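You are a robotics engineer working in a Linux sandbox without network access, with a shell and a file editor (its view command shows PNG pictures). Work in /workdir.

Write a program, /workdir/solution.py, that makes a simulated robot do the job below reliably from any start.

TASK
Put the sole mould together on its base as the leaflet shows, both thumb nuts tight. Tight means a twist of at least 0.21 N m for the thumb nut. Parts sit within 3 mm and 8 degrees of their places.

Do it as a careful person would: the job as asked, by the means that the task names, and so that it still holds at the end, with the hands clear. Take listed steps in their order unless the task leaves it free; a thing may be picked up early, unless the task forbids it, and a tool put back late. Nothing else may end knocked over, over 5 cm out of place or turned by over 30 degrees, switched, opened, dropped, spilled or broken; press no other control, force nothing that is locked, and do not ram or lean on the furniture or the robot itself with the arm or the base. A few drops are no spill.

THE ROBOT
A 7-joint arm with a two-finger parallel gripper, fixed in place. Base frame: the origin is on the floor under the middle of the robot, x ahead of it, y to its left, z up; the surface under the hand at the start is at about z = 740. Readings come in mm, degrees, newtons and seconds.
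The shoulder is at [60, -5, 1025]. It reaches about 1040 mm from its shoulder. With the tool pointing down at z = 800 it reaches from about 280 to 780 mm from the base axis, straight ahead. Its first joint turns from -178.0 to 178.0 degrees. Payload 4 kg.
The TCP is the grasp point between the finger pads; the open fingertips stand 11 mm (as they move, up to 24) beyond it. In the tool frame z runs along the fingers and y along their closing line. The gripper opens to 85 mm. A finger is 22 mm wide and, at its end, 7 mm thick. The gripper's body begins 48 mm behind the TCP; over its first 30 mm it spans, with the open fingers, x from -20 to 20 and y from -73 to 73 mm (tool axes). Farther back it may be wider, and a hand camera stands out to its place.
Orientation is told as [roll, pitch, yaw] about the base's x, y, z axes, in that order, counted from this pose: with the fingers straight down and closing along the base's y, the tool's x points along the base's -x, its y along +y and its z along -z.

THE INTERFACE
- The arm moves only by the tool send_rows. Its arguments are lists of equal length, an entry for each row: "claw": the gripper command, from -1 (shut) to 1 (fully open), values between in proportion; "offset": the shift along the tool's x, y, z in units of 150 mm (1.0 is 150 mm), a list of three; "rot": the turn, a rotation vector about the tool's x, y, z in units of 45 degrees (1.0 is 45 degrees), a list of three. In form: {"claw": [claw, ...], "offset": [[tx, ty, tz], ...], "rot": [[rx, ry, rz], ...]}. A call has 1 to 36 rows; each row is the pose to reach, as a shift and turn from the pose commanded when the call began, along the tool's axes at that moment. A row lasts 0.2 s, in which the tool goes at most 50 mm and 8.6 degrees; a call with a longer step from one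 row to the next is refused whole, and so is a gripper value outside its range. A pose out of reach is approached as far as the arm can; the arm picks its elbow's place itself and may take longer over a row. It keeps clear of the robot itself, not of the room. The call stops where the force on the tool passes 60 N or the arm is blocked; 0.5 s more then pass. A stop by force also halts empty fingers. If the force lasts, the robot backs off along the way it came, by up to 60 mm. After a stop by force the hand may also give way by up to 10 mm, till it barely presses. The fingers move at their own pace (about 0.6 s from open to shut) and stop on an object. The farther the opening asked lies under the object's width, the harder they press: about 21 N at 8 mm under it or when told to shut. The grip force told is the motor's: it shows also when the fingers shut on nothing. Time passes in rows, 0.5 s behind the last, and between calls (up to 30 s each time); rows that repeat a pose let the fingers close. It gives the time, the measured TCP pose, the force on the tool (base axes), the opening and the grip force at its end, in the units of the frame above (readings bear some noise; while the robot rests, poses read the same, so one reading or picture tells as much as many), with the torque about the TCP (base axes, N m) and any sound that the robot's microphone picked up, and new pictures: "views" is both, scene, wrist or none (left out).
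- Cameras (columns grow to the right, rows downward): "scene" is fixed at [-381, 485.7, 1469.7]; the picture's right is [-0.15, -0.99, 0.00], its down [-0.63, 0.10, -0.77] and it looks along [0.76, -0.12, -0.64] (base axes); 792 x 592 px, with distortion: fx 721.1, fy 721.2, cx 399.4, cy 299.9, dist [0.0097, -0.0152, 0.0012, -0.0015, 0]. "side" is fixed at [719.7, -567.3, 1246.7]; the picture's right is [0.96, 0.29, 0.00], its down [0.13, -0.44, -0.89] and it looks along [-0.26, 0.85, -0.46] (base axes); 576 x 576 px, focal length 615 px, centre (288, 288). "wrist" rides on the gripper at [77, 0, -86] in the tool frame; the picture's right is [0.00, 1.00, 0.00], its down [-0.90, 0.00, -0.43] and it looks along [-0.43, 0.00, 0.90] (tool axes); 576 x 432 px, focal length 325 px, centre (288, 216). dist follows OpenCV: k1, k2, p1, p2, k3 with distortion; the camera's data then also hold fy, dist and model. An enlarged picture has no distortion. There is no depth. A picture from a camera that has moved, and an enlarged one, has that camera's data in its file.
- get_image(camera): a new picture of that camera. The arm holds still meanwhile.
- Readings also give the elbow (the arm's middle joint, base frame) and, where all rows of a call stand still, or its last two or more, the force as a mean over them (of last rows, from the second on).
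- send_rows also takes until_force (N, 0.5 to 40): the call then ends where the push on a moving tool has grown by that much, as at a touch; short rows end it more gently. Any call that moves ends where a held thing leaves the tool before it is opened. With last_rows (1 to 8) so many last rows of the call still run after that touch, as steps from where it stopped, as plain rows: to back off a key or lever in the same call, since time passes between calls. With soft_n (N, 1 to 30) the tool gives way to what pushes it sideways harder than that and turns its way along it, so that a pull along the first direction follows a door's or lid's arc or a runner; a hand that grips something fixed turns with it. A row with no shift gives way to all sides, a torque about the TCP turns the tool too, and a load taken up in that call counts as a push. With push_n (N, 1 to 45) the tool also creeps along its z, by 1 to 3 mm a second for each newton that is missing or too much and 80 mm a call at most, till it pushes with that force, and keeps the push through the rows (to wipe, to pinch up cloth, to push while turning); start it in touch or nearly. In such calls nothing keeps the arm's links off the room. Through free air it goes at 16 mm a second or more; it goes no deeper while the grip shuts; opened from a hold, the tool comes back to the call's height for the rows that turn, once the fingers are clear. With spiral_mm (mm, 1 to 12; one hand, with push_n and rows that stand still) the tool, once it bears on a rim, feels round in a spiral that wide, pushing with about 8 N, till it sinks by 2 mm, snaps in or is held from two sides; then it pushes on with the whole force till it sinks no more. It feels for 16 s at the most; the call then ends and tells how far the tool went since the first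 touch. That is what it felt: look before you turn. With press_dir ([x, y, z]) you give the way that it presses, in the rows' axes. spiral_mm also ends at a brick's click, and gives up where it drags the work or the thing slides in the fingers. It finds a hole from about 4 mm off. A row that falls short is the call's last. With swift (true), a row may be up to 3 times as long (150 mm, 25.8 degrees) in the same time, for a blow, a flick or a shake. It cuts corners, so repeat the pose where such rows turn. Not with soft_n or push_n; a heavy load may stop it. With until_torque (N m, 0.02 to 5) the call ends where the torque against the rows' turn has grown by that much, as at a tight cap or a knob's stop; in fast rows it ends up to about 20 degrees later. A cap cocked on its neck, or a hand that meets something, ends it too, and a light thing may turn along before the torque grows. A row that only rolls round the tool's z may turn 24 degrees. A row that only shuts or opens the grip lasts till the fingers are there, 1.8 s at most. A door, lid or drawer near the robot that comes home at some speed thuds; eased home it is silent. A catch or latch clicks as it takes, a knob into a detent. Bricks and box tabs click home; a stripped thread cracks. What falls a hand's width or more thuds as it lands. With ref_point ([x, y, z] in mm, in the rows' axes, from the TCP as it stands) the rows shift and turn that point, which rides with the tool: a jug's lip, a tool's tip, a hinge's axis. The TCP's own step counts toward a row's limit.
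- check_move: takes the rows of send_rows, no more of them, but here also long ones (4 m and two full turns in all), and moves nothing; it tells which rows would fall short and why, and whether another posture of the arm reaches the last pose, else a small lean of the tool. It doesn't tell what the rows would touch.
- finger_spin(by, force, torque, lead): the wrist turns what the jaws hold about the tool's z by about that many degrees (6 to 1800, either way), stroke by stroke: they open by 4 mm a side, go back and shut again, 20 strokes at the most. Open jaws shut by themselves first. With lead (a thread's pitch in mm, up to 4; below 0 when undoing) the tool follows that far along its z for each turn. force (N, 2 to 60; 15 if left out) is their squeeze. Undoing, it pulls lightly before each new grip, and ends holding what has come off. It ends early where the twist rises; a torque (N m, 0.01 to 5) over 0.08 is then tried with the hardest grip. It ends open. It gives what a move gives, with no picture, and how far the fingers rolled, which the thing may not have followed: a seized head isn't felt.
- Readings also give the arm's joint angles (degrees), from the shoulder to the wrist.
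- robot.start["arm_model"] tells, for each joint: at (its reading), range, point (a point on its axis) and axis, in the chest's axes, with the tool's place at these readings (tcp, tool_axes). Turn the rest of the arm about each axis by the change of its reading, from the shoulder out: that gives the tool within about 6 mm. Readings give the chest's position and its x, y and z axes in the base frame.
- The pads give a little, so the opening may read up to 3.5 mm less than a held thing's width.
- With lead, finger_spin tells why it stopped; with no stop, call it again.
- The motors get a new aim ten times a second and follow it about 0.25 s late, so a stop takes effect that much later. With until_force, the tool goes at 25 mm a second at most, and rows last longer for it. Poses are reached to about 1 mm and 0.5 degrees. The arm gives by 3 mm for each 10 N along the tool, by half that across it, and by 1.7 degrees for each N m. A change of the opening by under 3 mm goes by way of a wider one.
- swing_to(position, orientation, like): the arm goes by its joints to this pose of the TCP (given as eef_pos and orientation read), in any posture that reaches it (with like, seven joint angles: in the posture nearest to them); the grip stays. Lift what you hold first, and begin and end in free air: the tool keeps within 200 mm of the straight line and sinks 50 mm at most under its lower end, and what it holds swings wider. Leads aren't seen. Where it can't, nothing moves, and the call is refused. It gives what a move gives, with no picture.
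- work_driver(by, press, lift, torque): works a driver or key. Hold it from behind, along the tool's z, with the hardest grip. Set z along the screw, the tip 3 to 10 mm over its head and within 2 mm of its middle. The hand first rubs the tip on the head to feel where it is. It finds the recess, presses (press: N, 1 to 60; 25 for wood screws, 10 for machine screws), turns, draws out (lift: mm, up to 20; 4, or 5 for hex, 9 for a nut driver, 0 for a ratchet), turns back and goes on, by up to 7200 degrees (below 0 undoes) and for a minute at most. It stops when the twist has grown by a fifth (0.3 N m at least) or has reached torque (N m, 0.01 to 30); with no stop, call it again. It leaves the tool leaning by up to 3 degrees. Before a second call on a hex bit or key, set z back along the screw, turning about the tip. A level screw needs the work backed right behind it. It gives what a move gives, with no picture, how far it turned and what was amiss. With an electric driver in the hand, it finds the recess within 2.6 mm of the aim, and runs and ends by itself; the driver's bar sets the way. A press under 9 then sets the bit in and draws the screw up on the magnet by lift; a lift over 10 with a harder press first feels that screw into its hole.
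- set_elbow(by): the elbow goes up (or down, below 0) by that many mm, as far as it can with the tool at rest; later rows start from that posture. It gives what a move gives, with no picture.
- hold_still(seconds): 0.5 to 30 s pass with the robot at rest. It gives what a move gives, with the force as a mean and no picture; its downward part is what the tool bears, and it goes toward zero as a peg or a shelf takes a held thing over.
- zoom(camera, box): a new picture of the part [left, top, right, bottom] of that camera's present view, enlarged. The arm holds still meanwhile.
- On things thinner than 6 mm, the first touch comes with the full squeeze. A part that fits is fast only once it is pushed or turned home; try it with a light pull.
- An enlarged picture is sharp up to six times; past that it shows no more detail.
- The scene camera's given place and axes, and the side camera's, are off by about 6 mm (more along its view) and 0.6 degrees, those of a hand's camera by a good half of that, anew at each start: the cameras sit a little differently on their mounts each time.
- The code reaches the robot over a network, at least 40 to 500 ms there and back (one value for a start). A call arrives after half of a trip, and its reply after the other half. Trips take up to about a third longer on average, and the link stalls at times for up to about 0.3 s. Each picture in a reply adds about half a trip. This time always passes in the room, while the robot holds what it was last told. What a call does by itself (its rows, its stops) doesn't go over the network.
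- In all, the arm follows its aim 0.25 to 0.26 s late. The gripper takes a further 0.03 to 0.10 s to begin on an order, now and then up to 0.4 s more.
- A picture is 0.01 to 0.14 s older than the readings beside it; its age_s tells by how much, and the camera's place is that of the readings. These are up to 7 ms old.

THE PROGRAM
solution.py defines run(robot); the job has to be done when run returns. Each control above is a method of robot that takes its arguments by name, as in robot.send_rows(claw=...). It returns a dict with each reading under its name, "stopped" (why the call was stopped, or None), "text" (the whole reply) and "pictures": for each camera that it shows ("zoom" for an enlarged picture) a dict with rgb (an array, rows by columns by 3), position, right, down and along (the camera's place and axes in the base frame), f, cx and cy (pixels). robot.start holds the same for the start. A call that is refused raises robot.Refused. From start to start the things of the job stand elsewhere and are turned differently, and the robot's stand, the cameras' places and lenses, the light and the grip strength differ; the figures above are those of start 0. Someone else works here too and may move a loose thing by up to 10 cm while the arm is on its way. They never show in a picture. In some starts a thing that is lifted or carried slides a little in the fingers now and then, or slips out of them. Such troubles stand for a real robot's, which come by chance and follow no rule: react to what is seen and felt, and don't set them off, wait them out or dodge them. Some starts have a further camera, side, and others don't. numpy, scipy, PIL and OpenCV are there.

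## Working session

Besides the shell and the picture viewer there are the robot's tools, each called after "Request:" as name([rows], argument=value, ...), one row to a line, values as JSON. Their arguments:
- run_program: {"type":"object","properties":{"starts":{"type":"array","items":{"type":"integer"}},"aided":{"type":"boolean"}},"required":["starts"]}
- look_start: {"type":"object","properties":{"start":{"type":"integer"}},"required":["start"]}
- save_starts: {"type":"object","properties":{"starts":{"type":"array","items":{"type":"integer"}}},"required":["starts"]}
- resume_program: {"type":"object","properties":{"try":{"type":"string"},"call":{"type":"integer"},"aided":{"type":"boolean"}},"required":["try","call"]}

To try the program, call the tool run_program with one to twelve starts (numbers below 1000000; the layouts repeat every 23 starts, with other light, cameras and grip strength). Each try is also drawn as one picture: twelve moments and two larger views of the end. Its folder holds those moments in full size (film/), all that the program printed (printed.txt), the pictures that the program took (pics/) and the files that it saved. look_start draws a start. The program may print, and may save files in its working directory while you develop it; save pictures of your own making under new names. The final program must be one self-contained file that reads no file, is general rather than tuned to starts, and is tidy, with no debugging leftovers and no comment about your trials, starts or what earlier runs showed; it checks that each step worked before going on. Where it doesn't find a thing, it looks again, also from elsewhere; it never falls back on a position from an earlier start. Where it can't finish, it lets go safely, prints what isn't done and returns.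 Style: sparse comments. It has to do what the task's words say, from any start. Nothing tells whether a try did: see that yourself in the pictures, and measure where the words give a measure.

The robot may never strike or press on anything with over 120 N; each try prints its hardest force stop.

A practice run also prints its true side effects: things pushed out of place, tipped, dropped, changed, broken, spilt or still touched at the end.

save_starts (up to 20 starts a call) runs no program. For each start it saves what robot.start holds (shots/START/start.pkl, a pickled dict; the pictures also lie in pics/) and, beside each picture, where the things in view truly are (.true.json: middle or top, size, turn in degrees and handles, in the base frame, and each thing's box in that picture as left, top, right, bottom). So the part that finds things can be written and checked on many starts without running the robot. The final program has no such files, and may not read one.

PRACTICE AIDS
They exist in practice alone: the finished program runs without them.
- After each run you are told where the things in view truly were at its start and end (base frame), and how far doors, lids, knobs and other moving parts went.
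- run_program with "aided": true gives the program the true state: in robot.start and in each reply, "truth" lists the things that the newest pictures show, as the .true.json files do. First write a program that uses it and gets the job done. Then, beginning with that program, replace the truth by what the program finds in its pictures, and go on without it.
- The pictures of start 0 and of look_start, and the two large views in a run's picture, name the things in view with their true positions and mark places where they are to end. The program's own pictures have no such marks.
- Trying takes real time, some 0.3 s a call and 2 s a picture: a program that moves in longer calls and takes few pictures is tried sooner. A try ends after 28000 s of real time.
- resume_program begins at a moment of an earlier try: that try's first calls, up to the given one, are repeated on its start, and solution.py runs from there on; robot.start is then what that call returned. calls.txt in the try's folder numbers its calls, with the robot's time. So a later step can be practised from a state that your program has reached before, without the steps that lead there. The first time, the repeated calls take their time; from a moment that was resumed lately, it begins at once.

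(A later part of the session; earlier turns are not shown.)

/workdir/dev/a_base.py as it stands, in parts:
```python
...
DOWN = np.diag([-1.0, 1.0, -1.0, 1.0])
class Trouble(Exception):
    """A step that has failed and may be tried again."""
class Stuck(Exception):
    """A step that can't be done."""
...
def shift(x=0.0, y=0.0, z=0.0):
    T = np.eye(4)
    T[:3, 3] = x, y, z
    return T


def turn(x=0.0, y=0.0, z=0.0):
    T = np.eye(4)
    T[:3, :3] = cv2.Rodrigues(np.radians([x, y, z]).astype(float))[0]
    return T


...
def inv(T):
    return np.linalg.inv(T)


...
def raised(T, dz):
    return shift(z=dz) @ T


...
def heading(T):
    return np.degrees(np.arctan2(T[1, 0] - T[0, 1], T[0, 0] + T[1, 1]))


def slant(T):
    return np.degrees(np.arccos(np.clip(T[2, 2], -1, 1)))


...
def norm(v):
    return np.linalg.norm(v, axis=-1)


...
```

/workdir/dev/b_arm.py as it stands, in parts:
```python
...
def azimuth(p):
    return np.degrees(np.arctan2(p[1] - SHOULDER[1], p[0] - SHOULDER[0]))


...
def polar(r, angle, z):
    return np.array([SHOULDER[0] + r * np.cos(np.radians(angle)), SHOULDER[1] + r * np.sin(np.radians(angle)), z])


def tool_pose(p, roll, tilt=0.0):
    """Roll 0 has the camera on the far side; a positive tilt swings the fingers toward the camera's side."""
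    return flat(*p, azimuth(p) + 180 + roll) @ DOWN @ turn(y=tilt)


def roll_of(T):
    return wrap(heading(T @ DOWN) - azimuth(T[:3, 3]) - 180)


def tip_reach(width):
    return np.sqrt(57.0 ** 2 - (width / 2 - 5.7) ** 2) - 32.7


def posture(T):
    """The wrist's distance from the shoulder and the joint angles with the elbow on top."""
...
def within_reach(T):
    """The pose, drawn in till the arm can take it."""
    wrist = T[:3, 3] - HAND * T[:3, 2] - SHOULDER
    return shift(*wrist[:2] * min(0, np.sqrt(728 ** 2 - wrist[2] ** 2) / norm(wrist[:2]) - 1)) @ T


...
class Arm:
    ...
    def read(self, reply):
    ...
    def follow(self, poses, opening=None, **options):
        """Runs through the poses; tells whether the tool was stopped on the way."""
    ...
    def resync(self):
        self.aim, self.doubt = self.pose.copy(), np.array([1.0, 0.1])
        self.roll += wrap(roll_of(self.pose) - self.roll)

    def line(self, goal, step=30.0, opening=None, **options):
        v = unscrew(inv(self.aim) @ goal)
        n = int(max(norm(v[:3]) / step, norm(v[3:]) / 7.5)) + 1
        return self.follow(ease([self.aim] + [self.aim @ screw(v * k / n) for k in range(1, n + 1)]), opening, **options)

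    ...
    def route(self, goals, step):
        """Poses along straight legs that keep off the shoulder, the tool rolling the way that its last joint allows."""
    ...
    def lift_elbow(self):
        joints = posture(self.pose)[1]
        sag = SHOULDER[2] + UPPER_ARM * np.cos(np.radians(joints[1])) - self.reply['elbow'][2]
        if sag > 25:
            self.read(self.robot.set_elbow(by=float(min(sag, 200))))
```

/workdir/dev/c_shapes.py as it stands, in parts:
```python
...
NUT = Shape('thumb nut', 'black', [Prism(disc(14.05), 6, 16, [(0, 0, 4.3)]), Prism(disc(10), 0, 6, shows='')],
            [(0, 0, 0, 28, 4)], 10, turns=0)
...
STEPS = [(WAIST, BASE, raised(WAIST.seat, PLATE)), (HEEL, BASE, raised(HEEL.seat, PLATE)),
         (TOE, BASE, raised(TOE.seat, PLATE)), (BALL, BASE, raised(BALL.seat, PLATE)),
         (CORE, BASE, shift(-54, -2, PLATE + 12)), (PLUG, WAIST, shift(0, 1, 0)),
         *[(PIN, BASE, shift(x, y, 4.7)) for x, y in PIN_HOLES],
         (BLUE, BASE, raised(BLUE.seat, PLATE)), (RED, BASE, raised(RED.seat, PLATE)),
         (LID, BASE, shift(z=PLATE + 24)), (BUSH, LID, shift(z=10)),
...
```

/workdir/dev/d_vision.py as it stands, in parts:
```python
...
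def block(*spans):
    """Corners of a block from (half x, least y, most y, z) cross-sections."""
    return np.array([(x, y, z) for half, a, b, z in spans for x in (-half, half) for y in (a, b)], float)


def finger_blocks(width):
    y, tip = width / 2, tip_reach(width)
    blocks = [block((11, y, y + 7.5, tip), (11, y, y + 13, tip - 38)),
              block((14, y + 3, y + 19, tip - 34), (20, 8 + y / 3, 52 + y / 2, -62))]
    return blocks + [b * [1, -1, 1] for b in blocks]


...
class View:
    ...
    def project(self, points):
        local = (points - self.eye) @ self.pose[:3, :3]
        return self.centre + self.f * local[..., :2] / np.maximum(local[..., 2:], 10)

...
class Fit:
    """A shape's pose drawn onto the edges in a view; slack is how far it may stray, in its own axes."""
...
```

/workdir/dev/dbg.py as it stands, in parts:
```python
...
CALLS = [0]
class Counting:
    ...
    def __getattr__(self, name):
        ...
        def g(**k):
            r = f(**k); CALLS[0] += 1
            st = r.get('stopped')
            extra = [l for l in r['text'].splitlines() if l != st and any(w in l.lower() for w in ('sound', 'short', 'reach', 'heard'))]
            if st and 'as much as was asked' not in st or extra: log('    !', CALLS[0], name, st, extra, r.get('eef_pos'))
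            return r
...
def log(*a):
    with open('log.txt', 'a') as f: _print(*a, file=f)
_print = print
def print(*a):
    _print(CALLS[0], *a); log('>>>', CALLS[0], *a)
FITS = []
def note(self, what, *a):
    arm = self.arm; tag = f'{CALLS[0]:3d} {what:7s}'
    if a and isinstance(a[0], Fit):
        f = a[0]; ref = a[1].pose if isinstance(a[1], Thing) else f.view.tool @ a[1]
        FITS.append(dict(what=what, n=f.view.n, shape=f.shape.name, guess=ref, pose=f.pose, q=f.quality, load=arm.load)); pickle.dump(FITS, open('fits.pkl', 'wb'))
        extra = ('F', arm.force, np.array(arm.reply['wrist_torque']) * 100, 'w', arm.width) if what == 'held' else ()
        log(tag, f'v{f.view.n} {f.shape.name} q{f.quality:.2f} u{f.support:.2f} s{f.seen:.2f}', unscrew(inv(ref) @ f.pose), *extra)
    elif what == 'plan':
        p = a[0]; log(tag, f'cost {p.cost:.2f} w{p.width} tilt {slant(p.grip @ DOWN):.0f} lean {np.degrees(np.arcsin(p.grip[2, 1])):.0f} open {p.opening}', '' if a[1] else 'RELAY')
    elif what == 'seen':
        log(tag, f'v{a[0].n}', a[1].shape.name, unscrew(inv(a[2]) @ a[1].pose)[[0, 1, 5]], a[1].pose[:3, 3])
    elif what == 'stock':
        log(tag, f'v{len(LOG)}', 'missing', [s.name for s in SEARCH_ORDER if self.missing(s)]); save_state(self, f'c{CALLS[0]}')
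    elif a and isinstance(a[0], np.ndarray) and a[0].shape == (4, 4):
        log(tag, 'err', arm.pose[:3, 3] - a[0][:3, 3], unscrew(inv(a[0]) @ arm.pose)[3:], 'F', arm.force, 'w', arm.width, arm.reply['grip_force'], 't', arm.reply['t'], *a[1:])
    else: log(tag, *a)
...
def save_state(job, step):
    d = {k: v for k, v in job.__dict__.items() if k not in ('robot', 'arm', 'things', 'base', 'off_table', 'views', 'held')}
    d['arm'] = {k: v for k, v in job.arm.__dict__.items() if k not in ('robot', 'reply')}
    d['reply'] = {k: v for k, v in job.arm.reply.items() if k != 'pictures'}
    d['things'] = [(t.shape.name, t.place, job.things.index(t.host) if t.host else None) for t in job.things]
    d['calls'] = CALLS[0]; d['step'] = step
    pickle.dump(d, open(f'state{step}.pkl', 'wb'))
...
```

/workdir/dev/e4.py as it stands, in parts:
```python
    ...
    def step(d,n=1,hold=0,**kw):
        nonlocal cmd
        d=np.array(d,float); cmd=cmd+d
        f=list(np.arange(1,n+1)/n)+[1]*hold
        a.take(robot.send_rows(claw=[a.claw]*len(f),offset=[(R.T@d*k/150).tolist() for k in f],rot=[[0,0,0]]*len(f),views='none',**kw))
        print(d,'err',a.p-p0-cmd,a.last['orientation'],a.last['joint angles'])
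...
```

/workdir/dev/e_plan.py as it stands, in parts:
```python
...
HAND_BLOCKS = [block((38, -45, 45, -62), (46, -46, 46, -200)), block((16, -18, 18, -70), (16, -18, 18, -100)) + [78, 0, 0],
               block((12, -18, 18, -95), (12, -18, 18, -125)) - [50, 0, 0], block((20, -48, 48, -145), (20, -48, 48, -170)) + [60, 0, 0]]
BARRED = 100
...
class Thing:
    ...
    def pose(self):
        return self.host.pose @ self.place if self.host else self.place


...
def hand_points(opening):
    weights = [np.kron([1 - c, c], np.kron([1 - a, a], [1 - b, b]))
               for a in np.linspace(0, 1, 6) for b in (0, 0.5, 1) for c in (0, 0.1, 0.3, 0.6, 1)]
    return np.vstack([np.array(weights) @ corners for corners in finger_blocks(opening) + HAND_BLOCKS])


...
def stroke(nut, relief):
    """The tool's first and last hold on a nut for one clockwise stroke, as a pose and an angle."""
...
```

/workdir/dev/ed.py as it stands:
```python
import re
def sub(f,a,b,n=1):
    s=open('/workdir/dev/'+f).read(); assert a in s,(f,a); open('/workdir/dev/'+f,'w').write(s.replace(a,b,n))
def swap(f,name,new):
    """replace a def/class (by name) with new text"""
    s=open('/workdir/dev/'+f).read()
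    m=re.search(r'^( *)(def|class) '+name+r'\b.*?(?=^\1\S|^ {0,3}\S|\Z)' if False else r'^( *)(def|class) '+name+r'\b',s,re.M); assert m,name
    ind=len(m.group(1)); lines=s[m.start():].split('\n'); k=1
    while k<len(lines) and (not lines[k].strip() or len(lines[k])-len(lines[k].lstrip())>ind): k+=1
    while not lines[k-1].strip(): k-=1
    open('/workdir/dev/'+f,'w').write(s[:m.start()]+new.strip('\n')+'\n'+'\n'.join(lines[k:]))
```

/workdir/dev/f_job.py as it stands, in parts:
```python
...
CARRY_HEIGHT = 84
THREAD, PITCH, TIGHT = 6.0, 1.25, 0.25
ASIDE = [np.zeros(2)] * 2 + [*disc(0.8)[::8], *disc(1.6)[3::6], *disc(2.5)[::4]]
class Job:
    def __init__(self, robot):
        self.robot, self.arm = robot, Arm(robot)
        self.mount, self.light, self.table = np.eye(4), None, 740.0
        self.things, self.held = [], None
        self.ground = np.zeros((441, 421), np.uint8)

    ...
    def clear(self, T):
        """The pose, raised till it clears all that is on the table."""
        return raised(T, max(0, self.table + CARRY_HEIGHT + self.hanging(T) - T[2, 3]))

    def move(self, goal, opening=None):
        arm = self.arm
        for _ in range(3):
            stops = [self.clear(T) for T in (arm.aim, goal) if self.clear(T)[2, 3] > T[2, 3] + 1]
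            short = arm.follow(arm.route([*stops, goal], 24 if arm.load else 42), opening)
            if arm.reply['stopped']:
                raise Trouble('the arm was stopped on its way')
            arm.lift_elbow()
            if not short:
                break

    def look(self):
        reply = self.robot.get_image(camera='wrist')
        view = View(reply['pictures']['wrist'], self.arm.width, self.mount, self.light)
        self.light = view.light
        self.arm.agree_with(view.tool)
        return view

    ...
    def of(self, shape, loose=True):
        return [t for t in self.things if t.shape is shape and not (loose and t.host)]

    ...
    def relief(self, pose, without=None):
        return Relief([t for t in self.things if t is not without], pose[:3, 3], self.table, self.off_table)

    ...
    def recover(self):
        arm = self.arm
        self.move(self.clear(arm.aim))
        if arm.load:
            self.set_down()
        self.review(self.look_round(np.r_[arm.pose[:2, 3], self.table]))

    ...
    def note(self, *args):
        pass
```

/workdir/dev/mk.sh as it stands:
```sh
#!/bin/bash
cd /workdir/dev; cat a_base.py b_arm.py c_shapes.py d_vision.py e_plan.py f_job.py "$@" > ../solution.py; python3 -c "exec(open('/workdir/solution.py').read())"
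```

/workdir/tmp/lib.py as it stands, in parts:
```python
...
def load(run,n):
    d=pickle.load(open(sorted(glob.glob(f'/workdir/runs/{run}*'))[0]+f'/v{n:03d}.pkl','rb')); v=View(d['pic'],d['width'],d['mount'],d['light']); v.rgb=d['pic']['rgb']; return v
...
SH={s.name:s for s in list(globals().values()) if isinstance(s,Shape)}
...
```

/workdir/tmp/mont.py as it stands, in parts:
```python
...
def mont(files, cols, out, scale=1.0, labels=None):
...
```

```bash
cd /workdir; for s in 14 16 17 18; do echo "## $s"; grep -E "^drop|^fail|slipped" runs/022_start$s/log.txt | cut -c1-160; done; grep -B3 -A2 -h "slipped" runs/021_start{0,10,11}/log.txt | cut -c1-220 | head -70
```

```text
## 14
drop heel core [496. 359. 764.] tilt 0 went 63
drop size plug [459. 373. 766.] tilt 90 went 51
drop guide pin [471. 336. 765.] tilt 90 went 9
drop waist insert [453. 369. 766.] tilt 0 went 24
drop guide pin [487. 288. 765.] tilt 90 went 20
drop heel insert [306. 302. 759.] tilt 90 went 30
drop sprue bush [463. 279. 773.] tilt 180 went 20
drop toe insert [453. 357. 778.] tilt 0 went 20
fail thumb nut the part slipped out of the fingers
drop ball insert [461. 324. 775.] tilt 2 went 18
drop washer [515. 311. 770.] tilt 90 went 33
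drop blue side frame [321. 437. 764.] tilt 8 went 21
drop lid [497. 291. 790.] tilt 18 went 37
## 16
drop heel core [468. 572. 744.] tilt 0 went 48
drop size plug [472. 260. 766.] tilt 88 went 88
drop guide pin [279. 336. 745.] tilt 90 went 179
drop waist insert [488. 342. 766.] tilt 0 went 4
drop guide pin [581. 232. 765.] tilt 0 went 5
drop heel insert [488. 342. 766.] tilt 0 went 20
drop sprue bush [352. 384. 749.] tilt 67 went 166
drop toe insert [558. 437. 746.] tilt 0 went 10
drop ball insert [293. 516. 746.] tilt 180 went 108
drop washer [569. 169. 742.] tilt 0 went 12
drop blue side frame [459. 284. 775.] tilt 17 went 44
fail lid the fingers missed the lid
## 17
drop heel core [216. 414. 744.] tilt 0 went 37
drop size plug [479. 327. 766.] tilt 90 went 17
drop guide pin [495. 190. 745.] tilt 90 went 57
drop waist insert [439. 305. 766.] tilt 0 went 10
drop guide pin [372. 279. 745.] tilt 90 went 116
drop heel insert [439. 305. 766.] tilt 0 went 12
drop sprue bush [335. 226. 753.] tilt 180 went 58
fail toe insert the fingers met something beside the toe insert
drop ball insert [468. 394. 771.] tilt 11 went 38
drop washer [508. 329. 762.] tilt 180 went 40
drop blue side frame [415. 376. 785.] tilt 8 went 26
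drop lid [515. 393. 788.] tilt 18 went 79
## 18
drop heel core [493. 514. 764.] tilt 0 went 22
drop size plug [316. 437. 746.] tilt 90 went 225
drop guide pin [567. 398. 765.] tilt 90 went 7
drop waist insert [530. 448. 766.] tilt 0 went 70
fail guide pin the part slipped out of the fingers
drop heel insert [346. 418. 746.] tilt 0 went 26
drop sprue bush [522. 406. 771.] tilt 90 went 41
drop toe insert [493. 472. 770.] tilt 165 went 34
fail ball insert the part slipped out of the fingers
drop washer [563. 247. 742.] tilt 180 went 25
drop blue side frame [554. 429. 788.] tilt 7 went 26
drop lid [584. 479. 796.] tilt 19 went 43
215 seen    v45 blue side frame [-0.4  1.1 -0.2] [242.3 498.2 740.2]
218 grip    err [-0.5 -0.7  0.3] [ 0.1 -0.1 -0.1] F [-0.2 -0.7  0. ] w 19.9 21.3 t 427.9
    ! 219 send_rows stopped in row 8: the held thing left the tool; the commanded pose is now the measured one [] [265.7, 484.9, 862.8]
>>> 219 Trying again: the part slipped out of the fingers.
227 stock   v49 missing []
227 plan    cost 0.39 w19.2 tilt 0 lean 0 open 35.2 
229 seen    v49 blue side frame [-0.1 -0.1 -0.1] [242.8 501.8 740.2]
232 grip    err [-0.8 -0.1  0.7] [-0.   0.  -0.1] F [-0.3 -0.4  0.2] w 19.5 20.5 t 453.0
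    ! 233 send_rows stopped in row 9: the held thing left the tool; the commanded pose is now the measured one [] [269.4, 483.5, 863.2]
>>> 233 Trying again: the part slipped out of the fingers.
242 stock   v53 missing []
242 plan    cost 0.39 w19.2 tilt 0 lean 0 open 35.2 
--
 32 seen    v15 waist insert [ 0.2 -2.9  0.1] [510.3  94.8 739.8]
 35 grip    err [-0.7  0.2 -0.3] [ 0.  -0.2  0.2] F [0.2 0.3 0.9] w 36.6 41.0 t 69.4
    ! 36 send_rows stopped in row 9: the held thing left the tool; the commanded pose is now the measured one [] [506.4, 127.9, 848.8]
>>> 36 Trying again: the part slipped out of the fingers.
 44 stock   v19 missing []
 44 plan    cost 0.39 w36 tilt 0 lean 0 open 52 
--
100 seen    v28 ball insert [ 1.8 -2.  -0.1] [420.2 224.6 739.8]
103 grip    err [ 0.5 -0.2  1.1] [-0.2  0.1  0.2] F [-1.1 -0.2  2.5] w 54.9 40.4 t 192.5
    ! 104 send_rows stopped in row 11: the held thing left the tool; the commanded pose is now the measured one [] [483.5, 307.1, 850.7]
>>> 104 Trying again: the part slipped out of the fingers.
112 stock   v32 missing []
112 plan    cost 6.60 w54.7 tilt 40 lean 0 open 62.7 
--
569 seen    v104 sprue bush [ 1.6 -3.  -0. ] [552.2 160.3 739.8]
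572 grip    err [0.5 0.7 1.3] [-0. -0. -0.] F [0.8 0.3 0.4] w 21.9 40.9 t 874.9
    ! 573 send_rows stopped in row 10: the held thing left the tool; the commanded pose is now the measured one [] [625.0, 178.1, 868.6]
>>> 573 Trying again: the part slipped out of the fingers.
    ! 581 send_rows None ['out of reach, approached as far as the arm can: row 7 (row 7: joint 7 at its end (1 is at the shoulder); short by 5.0 mm and 8.0 degrees)'] [611.7, 183.4, 907.9]
    ! 582 set_elbow None ['out of reach, approached as far as the arm can: row 1'] [611.5, 183.9, 907.9]
--
 34 seen    v15 waist insert [ 0.  -0.6  0.1] [528.1  46.8 740.3]
 37 grip    err [0.6 0.2 0.4] [0.1 0.1 0.1] F [ 0.1  0.4 -0.9] w 37.3 23.1 t 78.8
    ! 38 send_rows stopped in row 9: the held thing left the tool; the commanded pose is now the measured one [] [525.5, 99.1, 850.7]
>>> 38 Trying again: the part slipped out of the fingers.
 46 stock   v19 missing ['waist insert']
 52 stock   v22 missing ['waist insert']
```

```bash
cd /workdir/tmp; cat > t1.py <<'E'
from lib import *
for run in ('021_start0','021_start5','021_start10'):
  for k in (2,6,9,12,14,15,16):
    try: d=pickle.load(open(f'/workdir/runs/{run}/state{k}.pkl','rb'))
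    except Exception: continue
    T=d['arm']['pose']; print(run,k,np.array(d['reply']['joint angles']),posture(T)[1].round(),round(roll_of(T)),round(d['arm']['roll']))
E
python3 t1.py; cat mont.py; ls ../runs/022_start14 | head -80 | tr '\n' ' '
```

```text
021_start0 2 [ 31.1  39.7 -16.1  87.8   9.1  54.3  86.7] [41. 38.  0. 88. -3. 54. 97.] 93 93
021_start0 6 [ 59.6  40.4  34.5  88.3 -24.8  58.8 -76.9] [ 39.  37.   0.  88.   1.  55. -98.] -97 -97
021_start0 9 [ 37.8  36.   15.1  91.  -10.3  53.8 -92.3] [  28.   36.    0.   91.    1.   53. -101.] -101 -101
021_start0 12 [ 20.6  45.8 -18.3  75.7  -3.2  63.5 105.1] [ 30.  44.   0.  76. -17.  65. 115.] 98 98
021_start0 14 [ 45.7  35.7  13.9  84.1  -8.7  61.5 -88.2] [ 37.  36.   0.  84.   1.  61. -96.] -95 -95
021_start0 15 [ 57.7  35.9  14.3  87.6  -9.7  57.4 -98.6] [  49.   36.    0.   87.    0.   57. -107.] -106 -107
021_start0 16 [ 36.9  40.5  18.7  79.5 -13.7  61.9 -88.8] [ 26.  40.   0.  79.  -0.  61. -99.] -99 -99
021_start5 2 [ 37.2  38.8  12.6  88.5  -9.7  53.3 -49. ] [ 30.  39.   0.  88.   0.  53. -57.] -57 -57
021_start5 6 [ 45.9  43.4  34.2  82.7 -25.5  62.1 -78.7] [ 27.  40.   0.  82.   0.  58. -99.] -98 -98
021_start5 9 [ 35.8  47.1  35.8  74.7 -27.3  66.8 -85.2] [  17.   44.    0.   74.    0.   62. -105.] -104 -104
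021_start5 12 [ 39.5  43.7  20.1  77.2 -15.7  61.4 -44.1] [ 29.  43.   0.  77.  -0.  60. -56.] -56 -56
021_start5 14 [ -12.7   62.3  -82.    83.2 -117.7  -79.1  175.3] [23. 35.  0. 85. -5. 54. 43.] 38 38
021_start5 15 [  17.3   37.4  -29.3   90.6 -158.5  -57.8   55.4] [  35.   34.    0.   92.    1.   55. -107.] -106 -107
021_start5 16 [   8.5   51.2  -21.6   59.6 -162.5  -71.9   65.2] [  18.   49.    0.   60.   -0.   70. -105.] -105 -105
021_start10 2 [ 34.7  46.1 -18.3  75.6  14.4  60.9  76.6] [45. 44.  0. 76. -1. 60. 87.] 87 87
021_start10 6 [  25.4   48.4  -32.    73.3 -154.   -66.3   58.5] [  42.   44.    0.   74.    0.   62. -104.] -103 -104
021_start10 9 [  16.1   43.4  -28.3   81.1 -157.3  -60.7   54.1] [  32.   40.    0.   82.    1.   58. -109.] -108 -109
021_start10 12 [  48.2   86.7 -120.4   94.6  -96.  -117.3  175.1] [82. 29.  0. 96. -3. 54. 60.] 57 57
import cv2, numpy as np, sys
def mont(files, cols, out, scale=1.0, labels=None):
    ims=[cv2.imread(f) if isinstance(f,str) else f for f in files]
    h=max(i.shape[0] for i in ims); w=max(i.shape[1] for i in ims)
    rows=(len(ims)+cols-1)//cols
    M=np.zeros((rows*h,cols*w,3),np.uint8)
    for k,i in enumerate(ims):
        i=i.copy()
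        if labels: cv2.putText(i,str(labels[k]),(5,20),0,0.7,(0,255,255),2)
        M[k//cols*h:k//cols*h+i.shape[0],k%cols*w:k%cols*w+i.shape[1]]=i
    if scale!=1: M=cv2.resize(M,None,fx=scale,fy=scale,interpolation=cv2.INTER_AREA if scale<1 else cv2.INTER_CUBIC)
    cv2.imwrite(out,M)
if __name__=='__main__':
    mont(sys.argv[4:],int(sys.argv[2]),sys.argv[1],float(sys.argv[3]),labels=[f.split('/')[-1][:-4] for f in sys.argv[4:]])
calls.txt drops.pkl film film.png log.txt pics printed.txt solution.py statec33.pkl v000.pkl v001.pkl v002.pkl v003.pkl v004.pkl v005.pkl v006.pkl v007.pkl v008.pkl v009.pkl v010.pkl v011.pkl v012.pkl v013.pkl v014.pkl v015.pkl v016.pkl v017.pkl v018.pkl v019.pkl v020.pkl v021.pkl v022.pkl v023.pkl v024.pkl v025.pkl v026.pkl v027.pkl v028.pkl v029.pkl v030.pkl v031.pkl v032.pkl v033.pkl v034.pkl v035.pkl v036.pkl v037.pkl v038.pkl v039.pkl v040.pkl v041.pkl v042.pkl v043.pkl v044.pkl v045.pkl v046.pkl v047.pkl v048.pkl v049.pkl v050.pkl v051.pkl v052.pkl v053.pkl v054.pkl v055.pkl v056.pkl v057.pkl v058.pkl v059.pkl v060.pkl v061.pkl v062.pkl v063.pkl v064.pkl v065.pkl v066.pkl v067.pkl v068.pkl v069.pkl v070.pkl 
```

```bash
cd /workdir; python3 tmp/anom.py runs/021_start{3,6,9,11} runs/018_start4 | grep -E "^#|^==|seen|>>>" | cut -c1-150 | head -70
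```

```text
##### runs/021_start3
== 0 waist insert 123
>>> 32 Trying again: the fingers missed the waist insert.
== 1 heel insert 170
== 7 guide pin 334
== 11 red side frame 442
== 14 washer 591
== 16 thumb nut 691
== 17 thumb nut 1526
>>> 746 end 2067
##### runs/021_start6
== 2 toe insert 198
>>> 71 Trying again: the fingers met something beside the toe insert.
>>> 200 Trying again: the toe insert does not go in.
== 3 ball insert 448
== 9 guide pin 577
== 10 blue side frame 642
== 11 red side frame 703
== 15 washer 980
== 16 thumb nut 1045
== 17 thumb nut 1938
>>> 828 end 2759
##### runs/021_start9
== 6 guide pin 265
== 8 guide pin 324
== 13 sprue bush 469
>>> 283 Trying again: the fingers missed the sprue bush.
>>> 345 STUCK 13 the sprue bush was not found
== 15 washer 609
== 16 thumb nut 767
401 seen v99 thumb nut [-0.9 -3.2 -0. ] [249.3 371.2 740.3]
== 17 thumb nut 1627
>>> 785 end 2298
##### runs/021_start11
== 0 waist insert 97
>>> 38 Trying again: the part slipped out of the fingers.
>>> 94 Trying again: the waist insert is not where it was.
>>> 149 Trying again: the waist insert is not where it was.
>>> 204 Trying again: the waist insert is not where it was.
>>> 261 Trying again: the waist insert is not where it was.
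>>> 317 Trying again: the waist insert is not where it was.
>>> 325 STUCK 0 the waist insert could not be put in
== 2 toe insert 549
>>> 348 Trying again: the fingers missed the toe insert.
>>> 480 Trying again: the toe insert does not go in.
== 5 size plug 1035
>>> 596 STUCK 5 list index out of range
== 6 guide pin 1035
== 16 thumb nut 1451
== 17 thumb nut 2357
>>> 1154 end 2944
##### runs/018_start4
== 4 heel core 186
== 5 size plug 218
== 12 lid 404
246 seen v51 lid [ 11.8 35.2 -17.2] [ 100.6 -863.6 740.4]
== 14 washer 494
>>> 311 STUCK 14 the washer is not in its seat
```

```bash
cd /workdir/dev; mkdir -p old; cp *.py old/; cat > /tmp/x.py <<'E'
from ed import *
swap('f_job.py','tighten','''
    def tighten(self, nut, travel=np.inf):
        """Runs the nut down stroke by stroke, by that far or else till the twist shows that it is tight."""
        arm, centre = self.arm, shift(*nut.pose[:3, 3])
        cost, angle, grip = stroke(centre, self.relief(centre))
        self.note('stroke', cost, angle, slant(grip @ DOWN), roll_of(centre @ grip))
        if cost > BARRED:
            raise Stuck('a thumb nut is out of reach')
        self.move(self.clear(centre @ grip), 46)
        arm.line(raised(centre @ grip, 3), step=5, until_force=8)
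        heights, twists, bearing = [], [], nut in self.tight
        for _ in range(int(10 * 360 / angle)):
            fit = Fit(self.look(), NUT, centre, [0.3, 0.3, 3, 0.01, 0.01, 1])
            self.note('nut', fit, nut)
            if fit.quality > 0.5:
                heights.append(fit.pose[2, 3])
                centre = shift(*centre[:2, 3], heights[-1])
                nut.place = raised(nut.place, heights[-1] - nut.pose[2, 3])
                if heights[0] - heights[-1] > travel:
                    break
            arm.line(centre @ grip)
            arm.grip(0)
            if not 23 < arm.width < 31:
                arm.grip(46)
                raise Trouble('the fingers missed the thumb nut')
            if bearing:
                twists.append(self.twist(centre, grip, min(angle, 52)))
                bearing = twists[-1] > 0.13
            else:
                arc = [centre @ shift(z=-PITCH * a / 360) @ turn(z=-a) @ grip for a in np.arange(7.5, angle + 1, 7.5)]
                bearing = arm.follow(arc, until_torque=0.14)
                self.note('turned', arc[-1], arm.reply['wrist_torque'], arm.reply['joint angles'][2::2])
            arm.grip(46)
            if twists and max(twists) > max(TIGHT, FIRM - 0.01 * len(twists)):
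                self.tight.add(nut)
                break
            turned = (20 - heading(arm.aim @ inv(centre @ grip))) % 360 - 20
            back = np.linspace(turned, 0, int(abs(turned) / 22) + 2)[1:]
            arm.follow([centre @ turn(z=-a) @ grip for a in (*back, 0)], swift=True)
            arm.lift_elbow()
        else:
            raise Trouble('the thumb nut does not come tight')
        arm.line(raised(arm.aim, 70))

    def twist(self, centre, grip, angle):
        """Turns a nut that bears in small steps; gives the greatest twist that it has held at rest."""
        twists = [0.0]
        for turned in np.arange(3, angle, 3):
            self.arm.follow([centre @ turn(z=-turned) @ grip], until_force=40)
            twists.append(self.arm.reply['wrist_torque'][2])
            if twists[-1] > FIRM:
                break
        self.note('twists', twists, self.arm.width, self.arm.reply['grip_force'], self.arm.force)
        return max(twists)
''')
swap('f_job.py','do','''
    def insist(self, step, *arguments):
        for _ in range(7):
            try:
                return step(*arguments)
            except Trouble as trouble:
                print(f'Trying again: {trouble}.')
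                self.recover()
        raise Stuck('a step has failed time and again')

    def assemble(self):
        for shape, host, offset in STEPS:
            self.note('step', shape)
            thing = self.insist(self.put_in, shape, self.of(host, False)[0], raised(offset, THREAD * (shape is NUT)))
            if shape is NUT and self.of(NUT):
                # One nut alone would lever the lid up: it stops short of its washer till the other one bears.
                self.insist(self.tighten, thing, THREAD - 1)
        second, first = thing, next(t for t in self.of(NUT, False) if t is not thing)
        for nut in (second, first, second):
            self.insist(self.tighten, nut)
''')
sub('f_job.py',"THREAD, PITCH, TIGHT = 6.0, 1.25, 0.25","THREAD, PITCH, TIGHT, FIRM = 6.5, 1.25, 0.25, 0.31")
sub('f_job.py',"self.things, self.held = [], None","self.things, self.held, self.tight = [], None, set()")
swap('f_job.py','move','''
    def move(self, goal, opening=None):
        arm = self.arm
        for _ in range(3):
            if arm.contorted():
                arm.follow(arm.route([within_reach(raised(self.clear(arm.aim), 100))], 24))
                arm.swing(raised(self.clear(tool_pose(polar(480, azimuth(arm.aim[:3, 3]), self.table), 0)), 130))
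            stops = [self.clear(T) for T in (arm.aim, goal) if self.clear(T)[2, 3] > T[2, 3] + 1]
            short = arm.follow(arm.route([*stops, goal], 24 if arm.load else 42), opening)
            if arm.reply['stopped']:
                raise Trouble('the arm was stopped on its way')
            arm.lift_elbow()
            if not short:
                break
''')
open('/workdir/dev/b_arm.py','a').write('''XX''')
s=open('/workdir/dev/b_arm.py').read().replace('\n\n\nXX','\n\n').replace('\n\nXX','\n\n')
s+='''    def contorted(self):
        joints = self.reply['joint angles']
        return abs(joints[2]) > 70 or abs(joints[4]) > 100 or joints[5] < -25

    def swing(self, T):
        """Goes to the pose by the joints, into the posture with the elbow on top and the wrist bent down."""
        angles = Rotation.from_matrix((T @ DOWN)[:3, :3]).as_euler('xyz', degrees=True)
        self.read(self.robot.swing_to(position=T[:3, 3].tolist(), orientation=angles.tolist(), like=posture(T)[1].tolist()))
        self.roll = roll_of(self.pose)
        self.resync()


'''
open('/workdir/dev/b_arm.py','w').write(s)
sub('e_plan.py','''    return np.vstack([np.array(weights) @ corners for corners in finger_blocks(opening) + HAND_BLOCKS])''',
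'''    y, tip = opening / 2, tip_reach(opening)
    knuckle = block((14, y + 10, y + 29, tip - 44), (16, y, y + 31, tip - 60))
    return np.vstack([np.array(weights) @ corners for corners in [*finger_blocks(opening), knuckle, knuckle * [1, -1, 1], *HAND_BLOCKS]])''')
sub('dbg.py',"    elif what == 'stock':","    elif what == 'step':\n        STEP[0] += 1; save_state(self, STEP[0]); log('==', STEP[0], a[0].name, round(time.time() - T0))\n    elif what == 'stock':")
sub('dbg.py',"FITS = []","FITS = []; STEP = [-1]; T0 = time.time()")
sub('dbg.py',"'views', 'held')}","'views', 'held', 'tight')}")
sub('dbg.py',"            r = f(**k); CALLS[0] += 1","            if CALLS[0] > 1300 or time.time() - T0 > 3600: raise SystemError('cap')\n            r = f(**k); CALLS[0] += 1")
E
PYTHONPATH=. python3 /tmp/x.py; tail -22 b_arm.py
cat > e9.py <<'E'
def run(robot):
    job = Job(Counting(robot)); arm = job.arm
    def j(tag): log(tag, np.array(arm.reply['joint angles']), arm.pose[:3, 3], round(arm.roll), arm.contorted(), arm.reply['t']); _print(tag, np.array(arm.reply['joint angles']), arm.pose[:3, 3], round(arm.roll), arm.contorted(), arm.reply['t'])
    az = azimuth(arm.pose[:3, 3])
    for roll, tilt in ((12, 45), (-15, 50), (20, 55)):
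        job.move(tool_pose(polar(480, az, 940), 0, 0)); j('a')
        arm.follow(arm.route([tool_pose(polar(700, az, 900), roll, tilt)], 42)); j('b')
        arm.follow(arm.route([tool_pose(polar(560, az, 900), roll, tilt)], 42)); j('c')
        arm.follow(arm.route([tool_pose(polar(560, az, 900), -roll, tilt)], 42)); j('d')
        arm.follow(arm.route([tool_pose(polar(480, az, 900), 0, 0)], 42)); j('e')
        job.move(tool_pose(polar(480, az + 10, 900), 90, 0)); j('f')
        job.move(tool_pose(polar(480, az + 10, 900), -120, 0)); j('g')
E
./mk.sh dbg.py e9.py
```

```text
                    break
            poses, a = poses + leg[1:], b
        return ease([self.aim] + poses)

    def lift_elbow(self):
        joints = posture(self.pose)[1]
        sag = SHOULDER[2] + UPPER_ARM * np.cos(np.radians(joints[1])) - self.reply['elbow'][2]
        if sag > 25:
            self.read(self.robot.set_elbow(by=float(min(sag, 200))))

    def contorted(self):
        joints = self.reply['joint angles']
        return abs(joints[2]) > 70 or abs(joints[4]) > 100 or joints[5] < -25

    def swing(self, T):
        """Goes to the pose by the joints, into the posture with the elbow on top and the wrist bent down."""
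        angles = Rotation.from_matrix((T @ DOWN)[:3, :3]).as_euler('xyz', degrees=True)
        self.read(self.robot.swing_to(position=T[:3, 3].tolist(), orientation=angles.tolist(), like=posture(T)[1].tolist()))
        self.roll = roll_of(self.pose)
        self.resync()
```

Request:
run_program(starts=[0])

```text
start 0: the program ran to its end; ended at 109 s after 29 calls; force stops 0; side effects: none; picture: runs/023_start0/film.png
truly, at the start (base frame, mm): mould base middle [472.0, 315.0, 776.0], turned -42.0 degrees; heel insert middle [589.0, 480.0, 746.0], turned -133.0 degrees; waist insert middle [208.0, 365.0, 746.0], turned -139.0 degrees; ball insert middle [471.0, 513.0, 746.0], turned -175.0 degrees; toe insert middle [609.0, -53.0, 746.0], turned 49.0 degrees; heel core middle [345.0, 234.0, 744.0], turned 76.0 degrees; size plug middle [114.0, 651.0, 750.0], turned -97.0 degrees; guide pin middle [655.0, 107.0, 769.0], turned -56.0 degrees; guide pin middle [683.0, 66.0, 769.0], turned -56.0 degrees; guide pin middle [711.0, 24.0, 769.0], turned -56.0 degrees; guide pin middle [739.0, -17.0, 769.0], turned -56.0 degrees; side frame middle [231.0, 495.0, 752.0], turned 112.0 degrees; side frame middle [364.0, 679.0, 752.0], turned -80.0 degrees; mould lid middle [780.0, 207.0, 752.0], turned 150.0 degrees; sprue bush middle [493.0, 132.0, 753.0], turned 55.0 degrees; washer middle [627.0, 58.0, 769.0], turned -56.0 degrees
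truly, at the end (base frame, mm): mould base middle [472.0, 315.0, 776.0], turned -42.0 degrees; heel insert middle [589.0, 480.0, 746.0], turned -133.0 degrees; waist insert middle [208.0, 365.0, 746.0], turned -139.0 degrees; ball insert middle [471.0, 513.0, 746.0], turned -175.0 degrees; toe insert middle [609.0, -53.0, 746.0], turned 49.0 degrees; heel core middle [345.0, 234.0, 744.0], turned 76.0 degrees; size plug middle [114.0, 651.0, 750.0], turned -97.0 degrees; guide pin middle [655.0, 107.0, 769.0], turned -56.0 degrees; guide pin middle [683.0, 66.0, 769.0], turned -56.0 degrees; guide pin middle [711.0, 24.0, 769.0], turned -56.0 degrees; guide pin middle [739.0, -17.0, 769.0], turned -56.0 degrees; side frame middle [231.0, 495.0, 752.0], turned 112.0 degrees; side frame middle [364.0, 679.0, 752.0], turned -80.0 degrees; mould lid middle [780.0, 207.0, 752.0], turned 150.0 degrees; sprue bush middle [493.0, 132.0, 753.0], turned 55.0 degrees; washer middle [627.0, 58.0, 769.0], turned -56.0 degrees
a [24.6 28.6 -0.4 88.9  0.2 62.5  0.1] [494.7 203.  939.8] 0 False 5.5
b [  6.6  42.4 -20.9  95.5  -1.8   1.2  22. ] [693.4 297.1 899.3] 12 False 7.8
c [ -3.9  31.8 -29.  122.1   0.4 -13.2  21. ] [568.6 237.2 901.6] 12 False 9.6
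d [ 32.6  28.2   0.4 123.7 -41.  -20.1  25.2] [566.4 237.8 900.5] -12 False 11.3
e [ 50.2  35.3  40.   93.7 -25.3  60.3  22.2] [495.  204.1 898.3] 0 False 13.9
f [43.6 31.3 13.  93.  -7.7 56.5 97. ] [452.4 275.4 899.9] 90 False 17.7
g [  48.7   32.    21.1   93.2  -13.1   57.2 -108. ] [453.  275.7 900.1] -120 False 27.8
a [21.4 28.7 -5.5 89.   3.1 62.4 -2.6] [494.5 203.2 939.5] 0 False 31.8
b [ 53.   43.8  32.3 100.8   6.7  -6.5 -34.9] [693.3 296.  901.2] -15 False 34.1
c [ 65.6  35.6  42.3 127.7   3.2 -22.1 -32.7] [568.  235.6 899.7] -15 False 35.9
d [ 31.7  31.6  23.4 126.8  51.8 -39.  -35.2] [567.3 237.4 898.9] 15 True 37.8
e [  55.6   37.9   49.6   93.9  148.4  -63.  -152.1] [494.7 203.5 899.6] 0 True 41.7
f [ 18.8  34.1 -25.2  91.8  16.3  57.9  76. ] [452.7 275.6 899.6] 90 False 60.5
g [  54.    32.9   29.3   93.5  -18.3   58.2 -103.9] [452.  276.6 900.6] -120 False 67.8
a [26.3 28.6  2.  88.8 -0.8 62.6  0.9] [495.4 203.3 939.7] 0 False 71.8
b [-12.   52.2 -43.4 100.    1.8  -9.7  39.6] [693.5 298.8 900.7] 20 False 74.3
c [-24.6  45.6 -49.5 126.5   4.6 -25.   39.4] [566.8 237.2 899.8] 20 False 76.2
d [ 14.4  39.6 -35.4 126.7 -54.2 -57.   34.9] [567.3 237.8 899.3] -20 True 78.3
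e [ -10.7   49.2  -66.3   90.9 -133.1  -71.5  141.3] [495.6 205.1 899.9] 0 True 81.5
f [ 19.2  34.  -24.8  91.7  16.3  58.   75.9] [452.9 275.7 900.1] 90 False 101.0
g [  53.9   33.    29.5   93.2  -18.5   58.5 -103.5] [452.9 276.6 900.7] -120 False 108.4
```

```bash
cd /workdir/tmp; cat > t2.py <<'E'
from lib import *
ims=[];lab=[]
for s in (14,17):
    D=pickle.load(open(f'/workdir/runs/022_start{s}/drops.pkl','rb'))
    for d in D:
        if 'true' not in d: print(s,d['shape'],'no truth'); continue
        c=np.array(d['true']['centre'])
        n=d['views'][1]
        v=load(f'022_start{s}',n); u=v.project(c); h=int(max(45,SH[d['shape']].reach*1.3)*v.f/norm(v.eye-c))
        A=np.array([[150/h,0,150-150/h*u[0]],[0,150/h,150-150/h*u[1]]])
        ims.append(cv2.warpAffine(v.rgb[...,::-1],A,(300,300),flags=cv2.INTER_CUBIC)); lab.append(f"{s} {d['shape'][:9]} {d['true']['tilt']}")
print(D[0]['true'])
mont(ims,6,'o.png',labels=lab)
E
python3 t2.py
```

```text
14 thumb nut no truth
17 thumb nut no truth
17 thumb nut no truth
{'name': 'heel core', 'centre': [216.0, 414.0, 744.0], 'size': [28.0, 20.0, 9.0], 'yaw': 179.0, 'tilt': 0, 'foot_top_z': [740.0, 749.0]}
```

View /workdir/tmp/o.png

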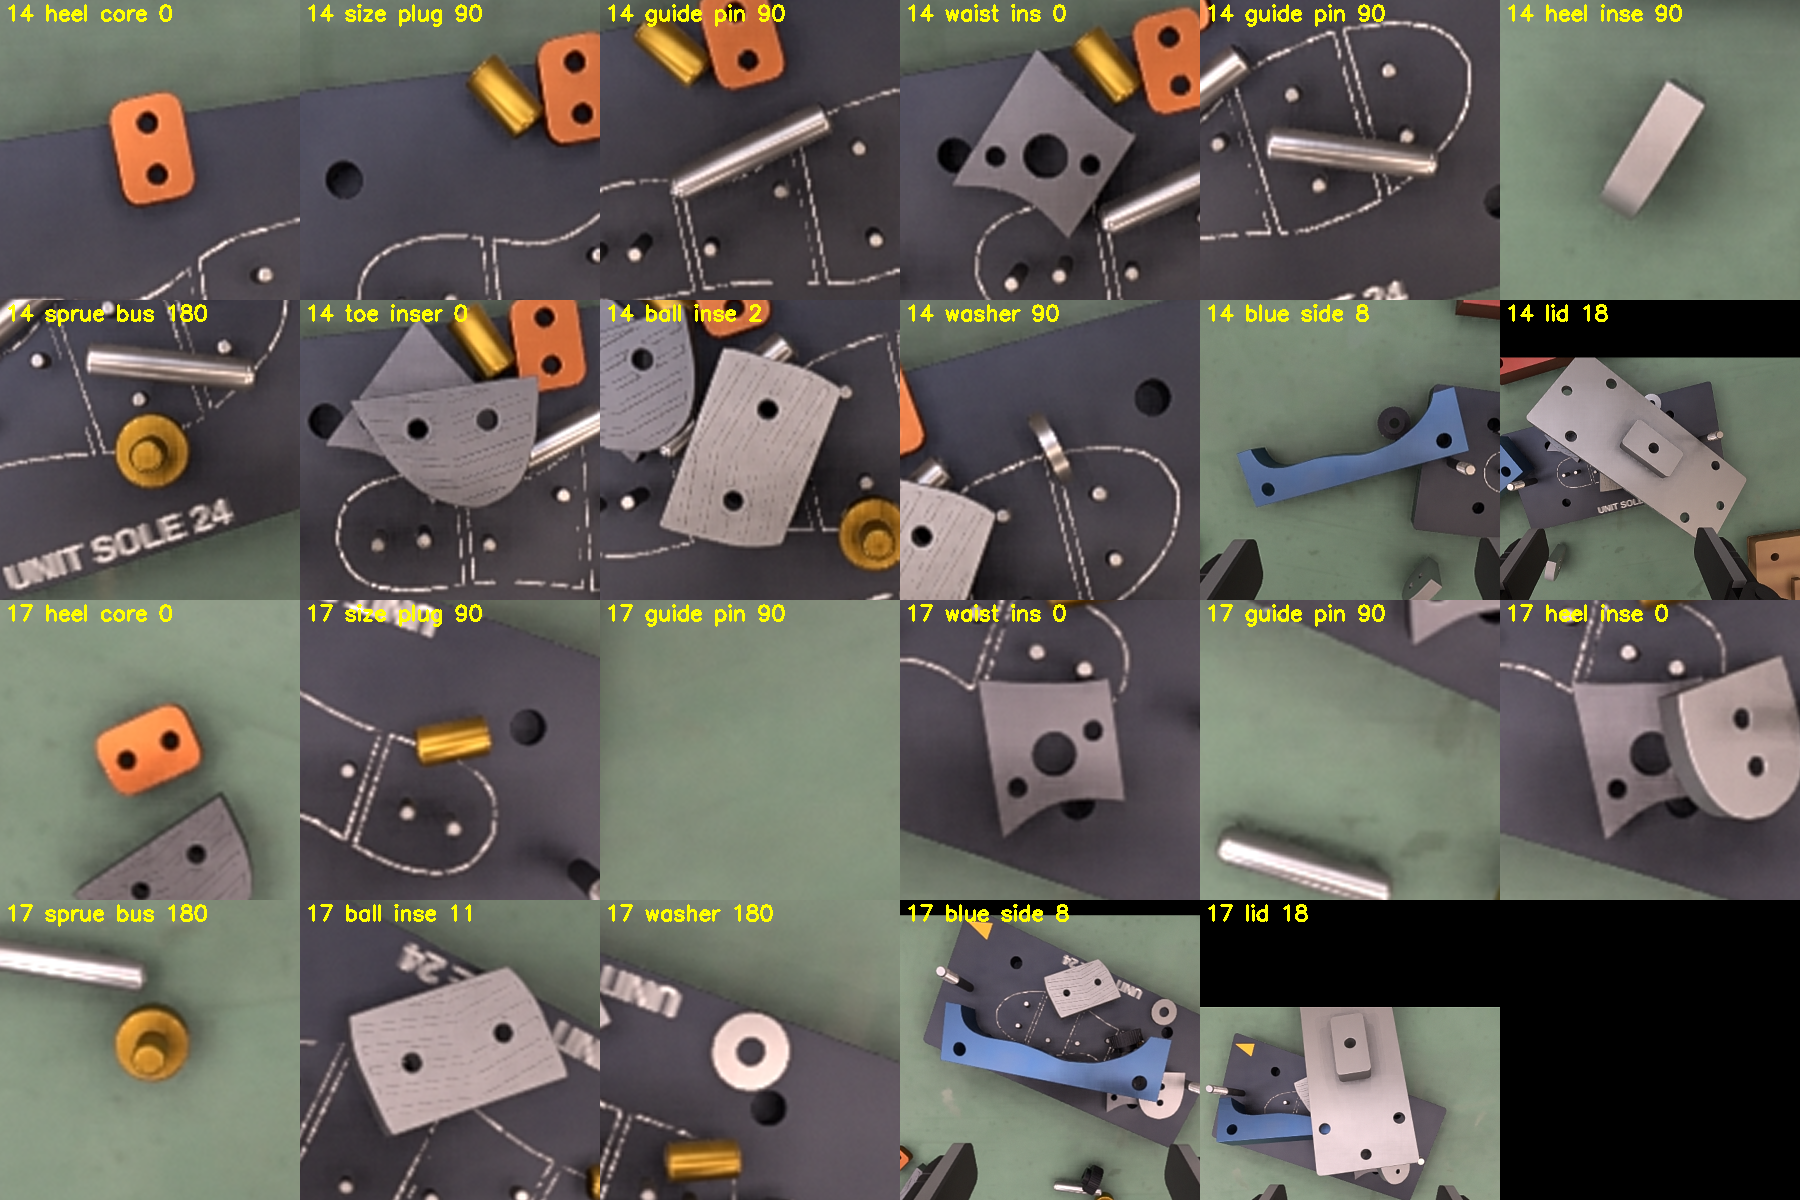

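```bash
cd /workdir/tmp; ls ../runs/022_start*/zoom*.png | tr '\n' ' '; python3 - <<'E'
import cv2,glob
from mont import mont
fs=['../runs/022_start14/zoom6.png','../runs/022_start14/zoom7.png','../runs/022_start18/zoom6.png','../runs/022_start16/zoom7.png','../runs/022_start14/zoom5.png','../runs/022_start17/zoom5.png']
ims=[cv2.imread(f) for f in fs]; print([i.shape for i in ims])
mont(ims,3,'o.png',labels=[f[12:] for f in fs])
E
ls ../runs/022_start14/pics | grep -i zoom | head; cat ../runs/022_start14/pics/$(ls ../runs/022_start14/pics | grep -i zoom | grep json | head -1)
```

```text
../runs/022_start14/zoom4.png ../runs/022_start14/zoom5.png ../runs/022_start14/zoom6.png ../runs/022_start14/zoom7.png ../runs/022_start16/zoom4.png ../runs/022_start16/zoom5.png ../runs/022_start16/zoom6.png ../runs/022_start16/zoom7.png ../runs/022_start17/zoom4.png ../runs/022_start17/zoom5.png ../runs/022_start17/zoom6.png ../runs/022_start17/zoom7.png ../runs/022_start18/zoom4.png ../runs/022_start18/zoom5.png ../runs/022_start18/zoom6.png [(432, 576, 3), (432, 576, 3), (432, 576, 3), (432, 576, 3), (432, 576, 3), (432, 576, 3)]
065_zoom.json
065_zoom.png
091_zoom.json
091_zoom.png
114_zoom.json
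114_zoom.png
156_zoom.json
156_zoom.png
{"position": [504.1, 365.7, 953.6], "right": [0.6371, -0.7709, -0.0018], "down": [-0.7606, -0.629, 0.1605], "along": [-0.1249, -0.1009, -0.987], "f": 1336.6, "cx": 320.9, "cy": 353.8, "age_s": 0.016}
```

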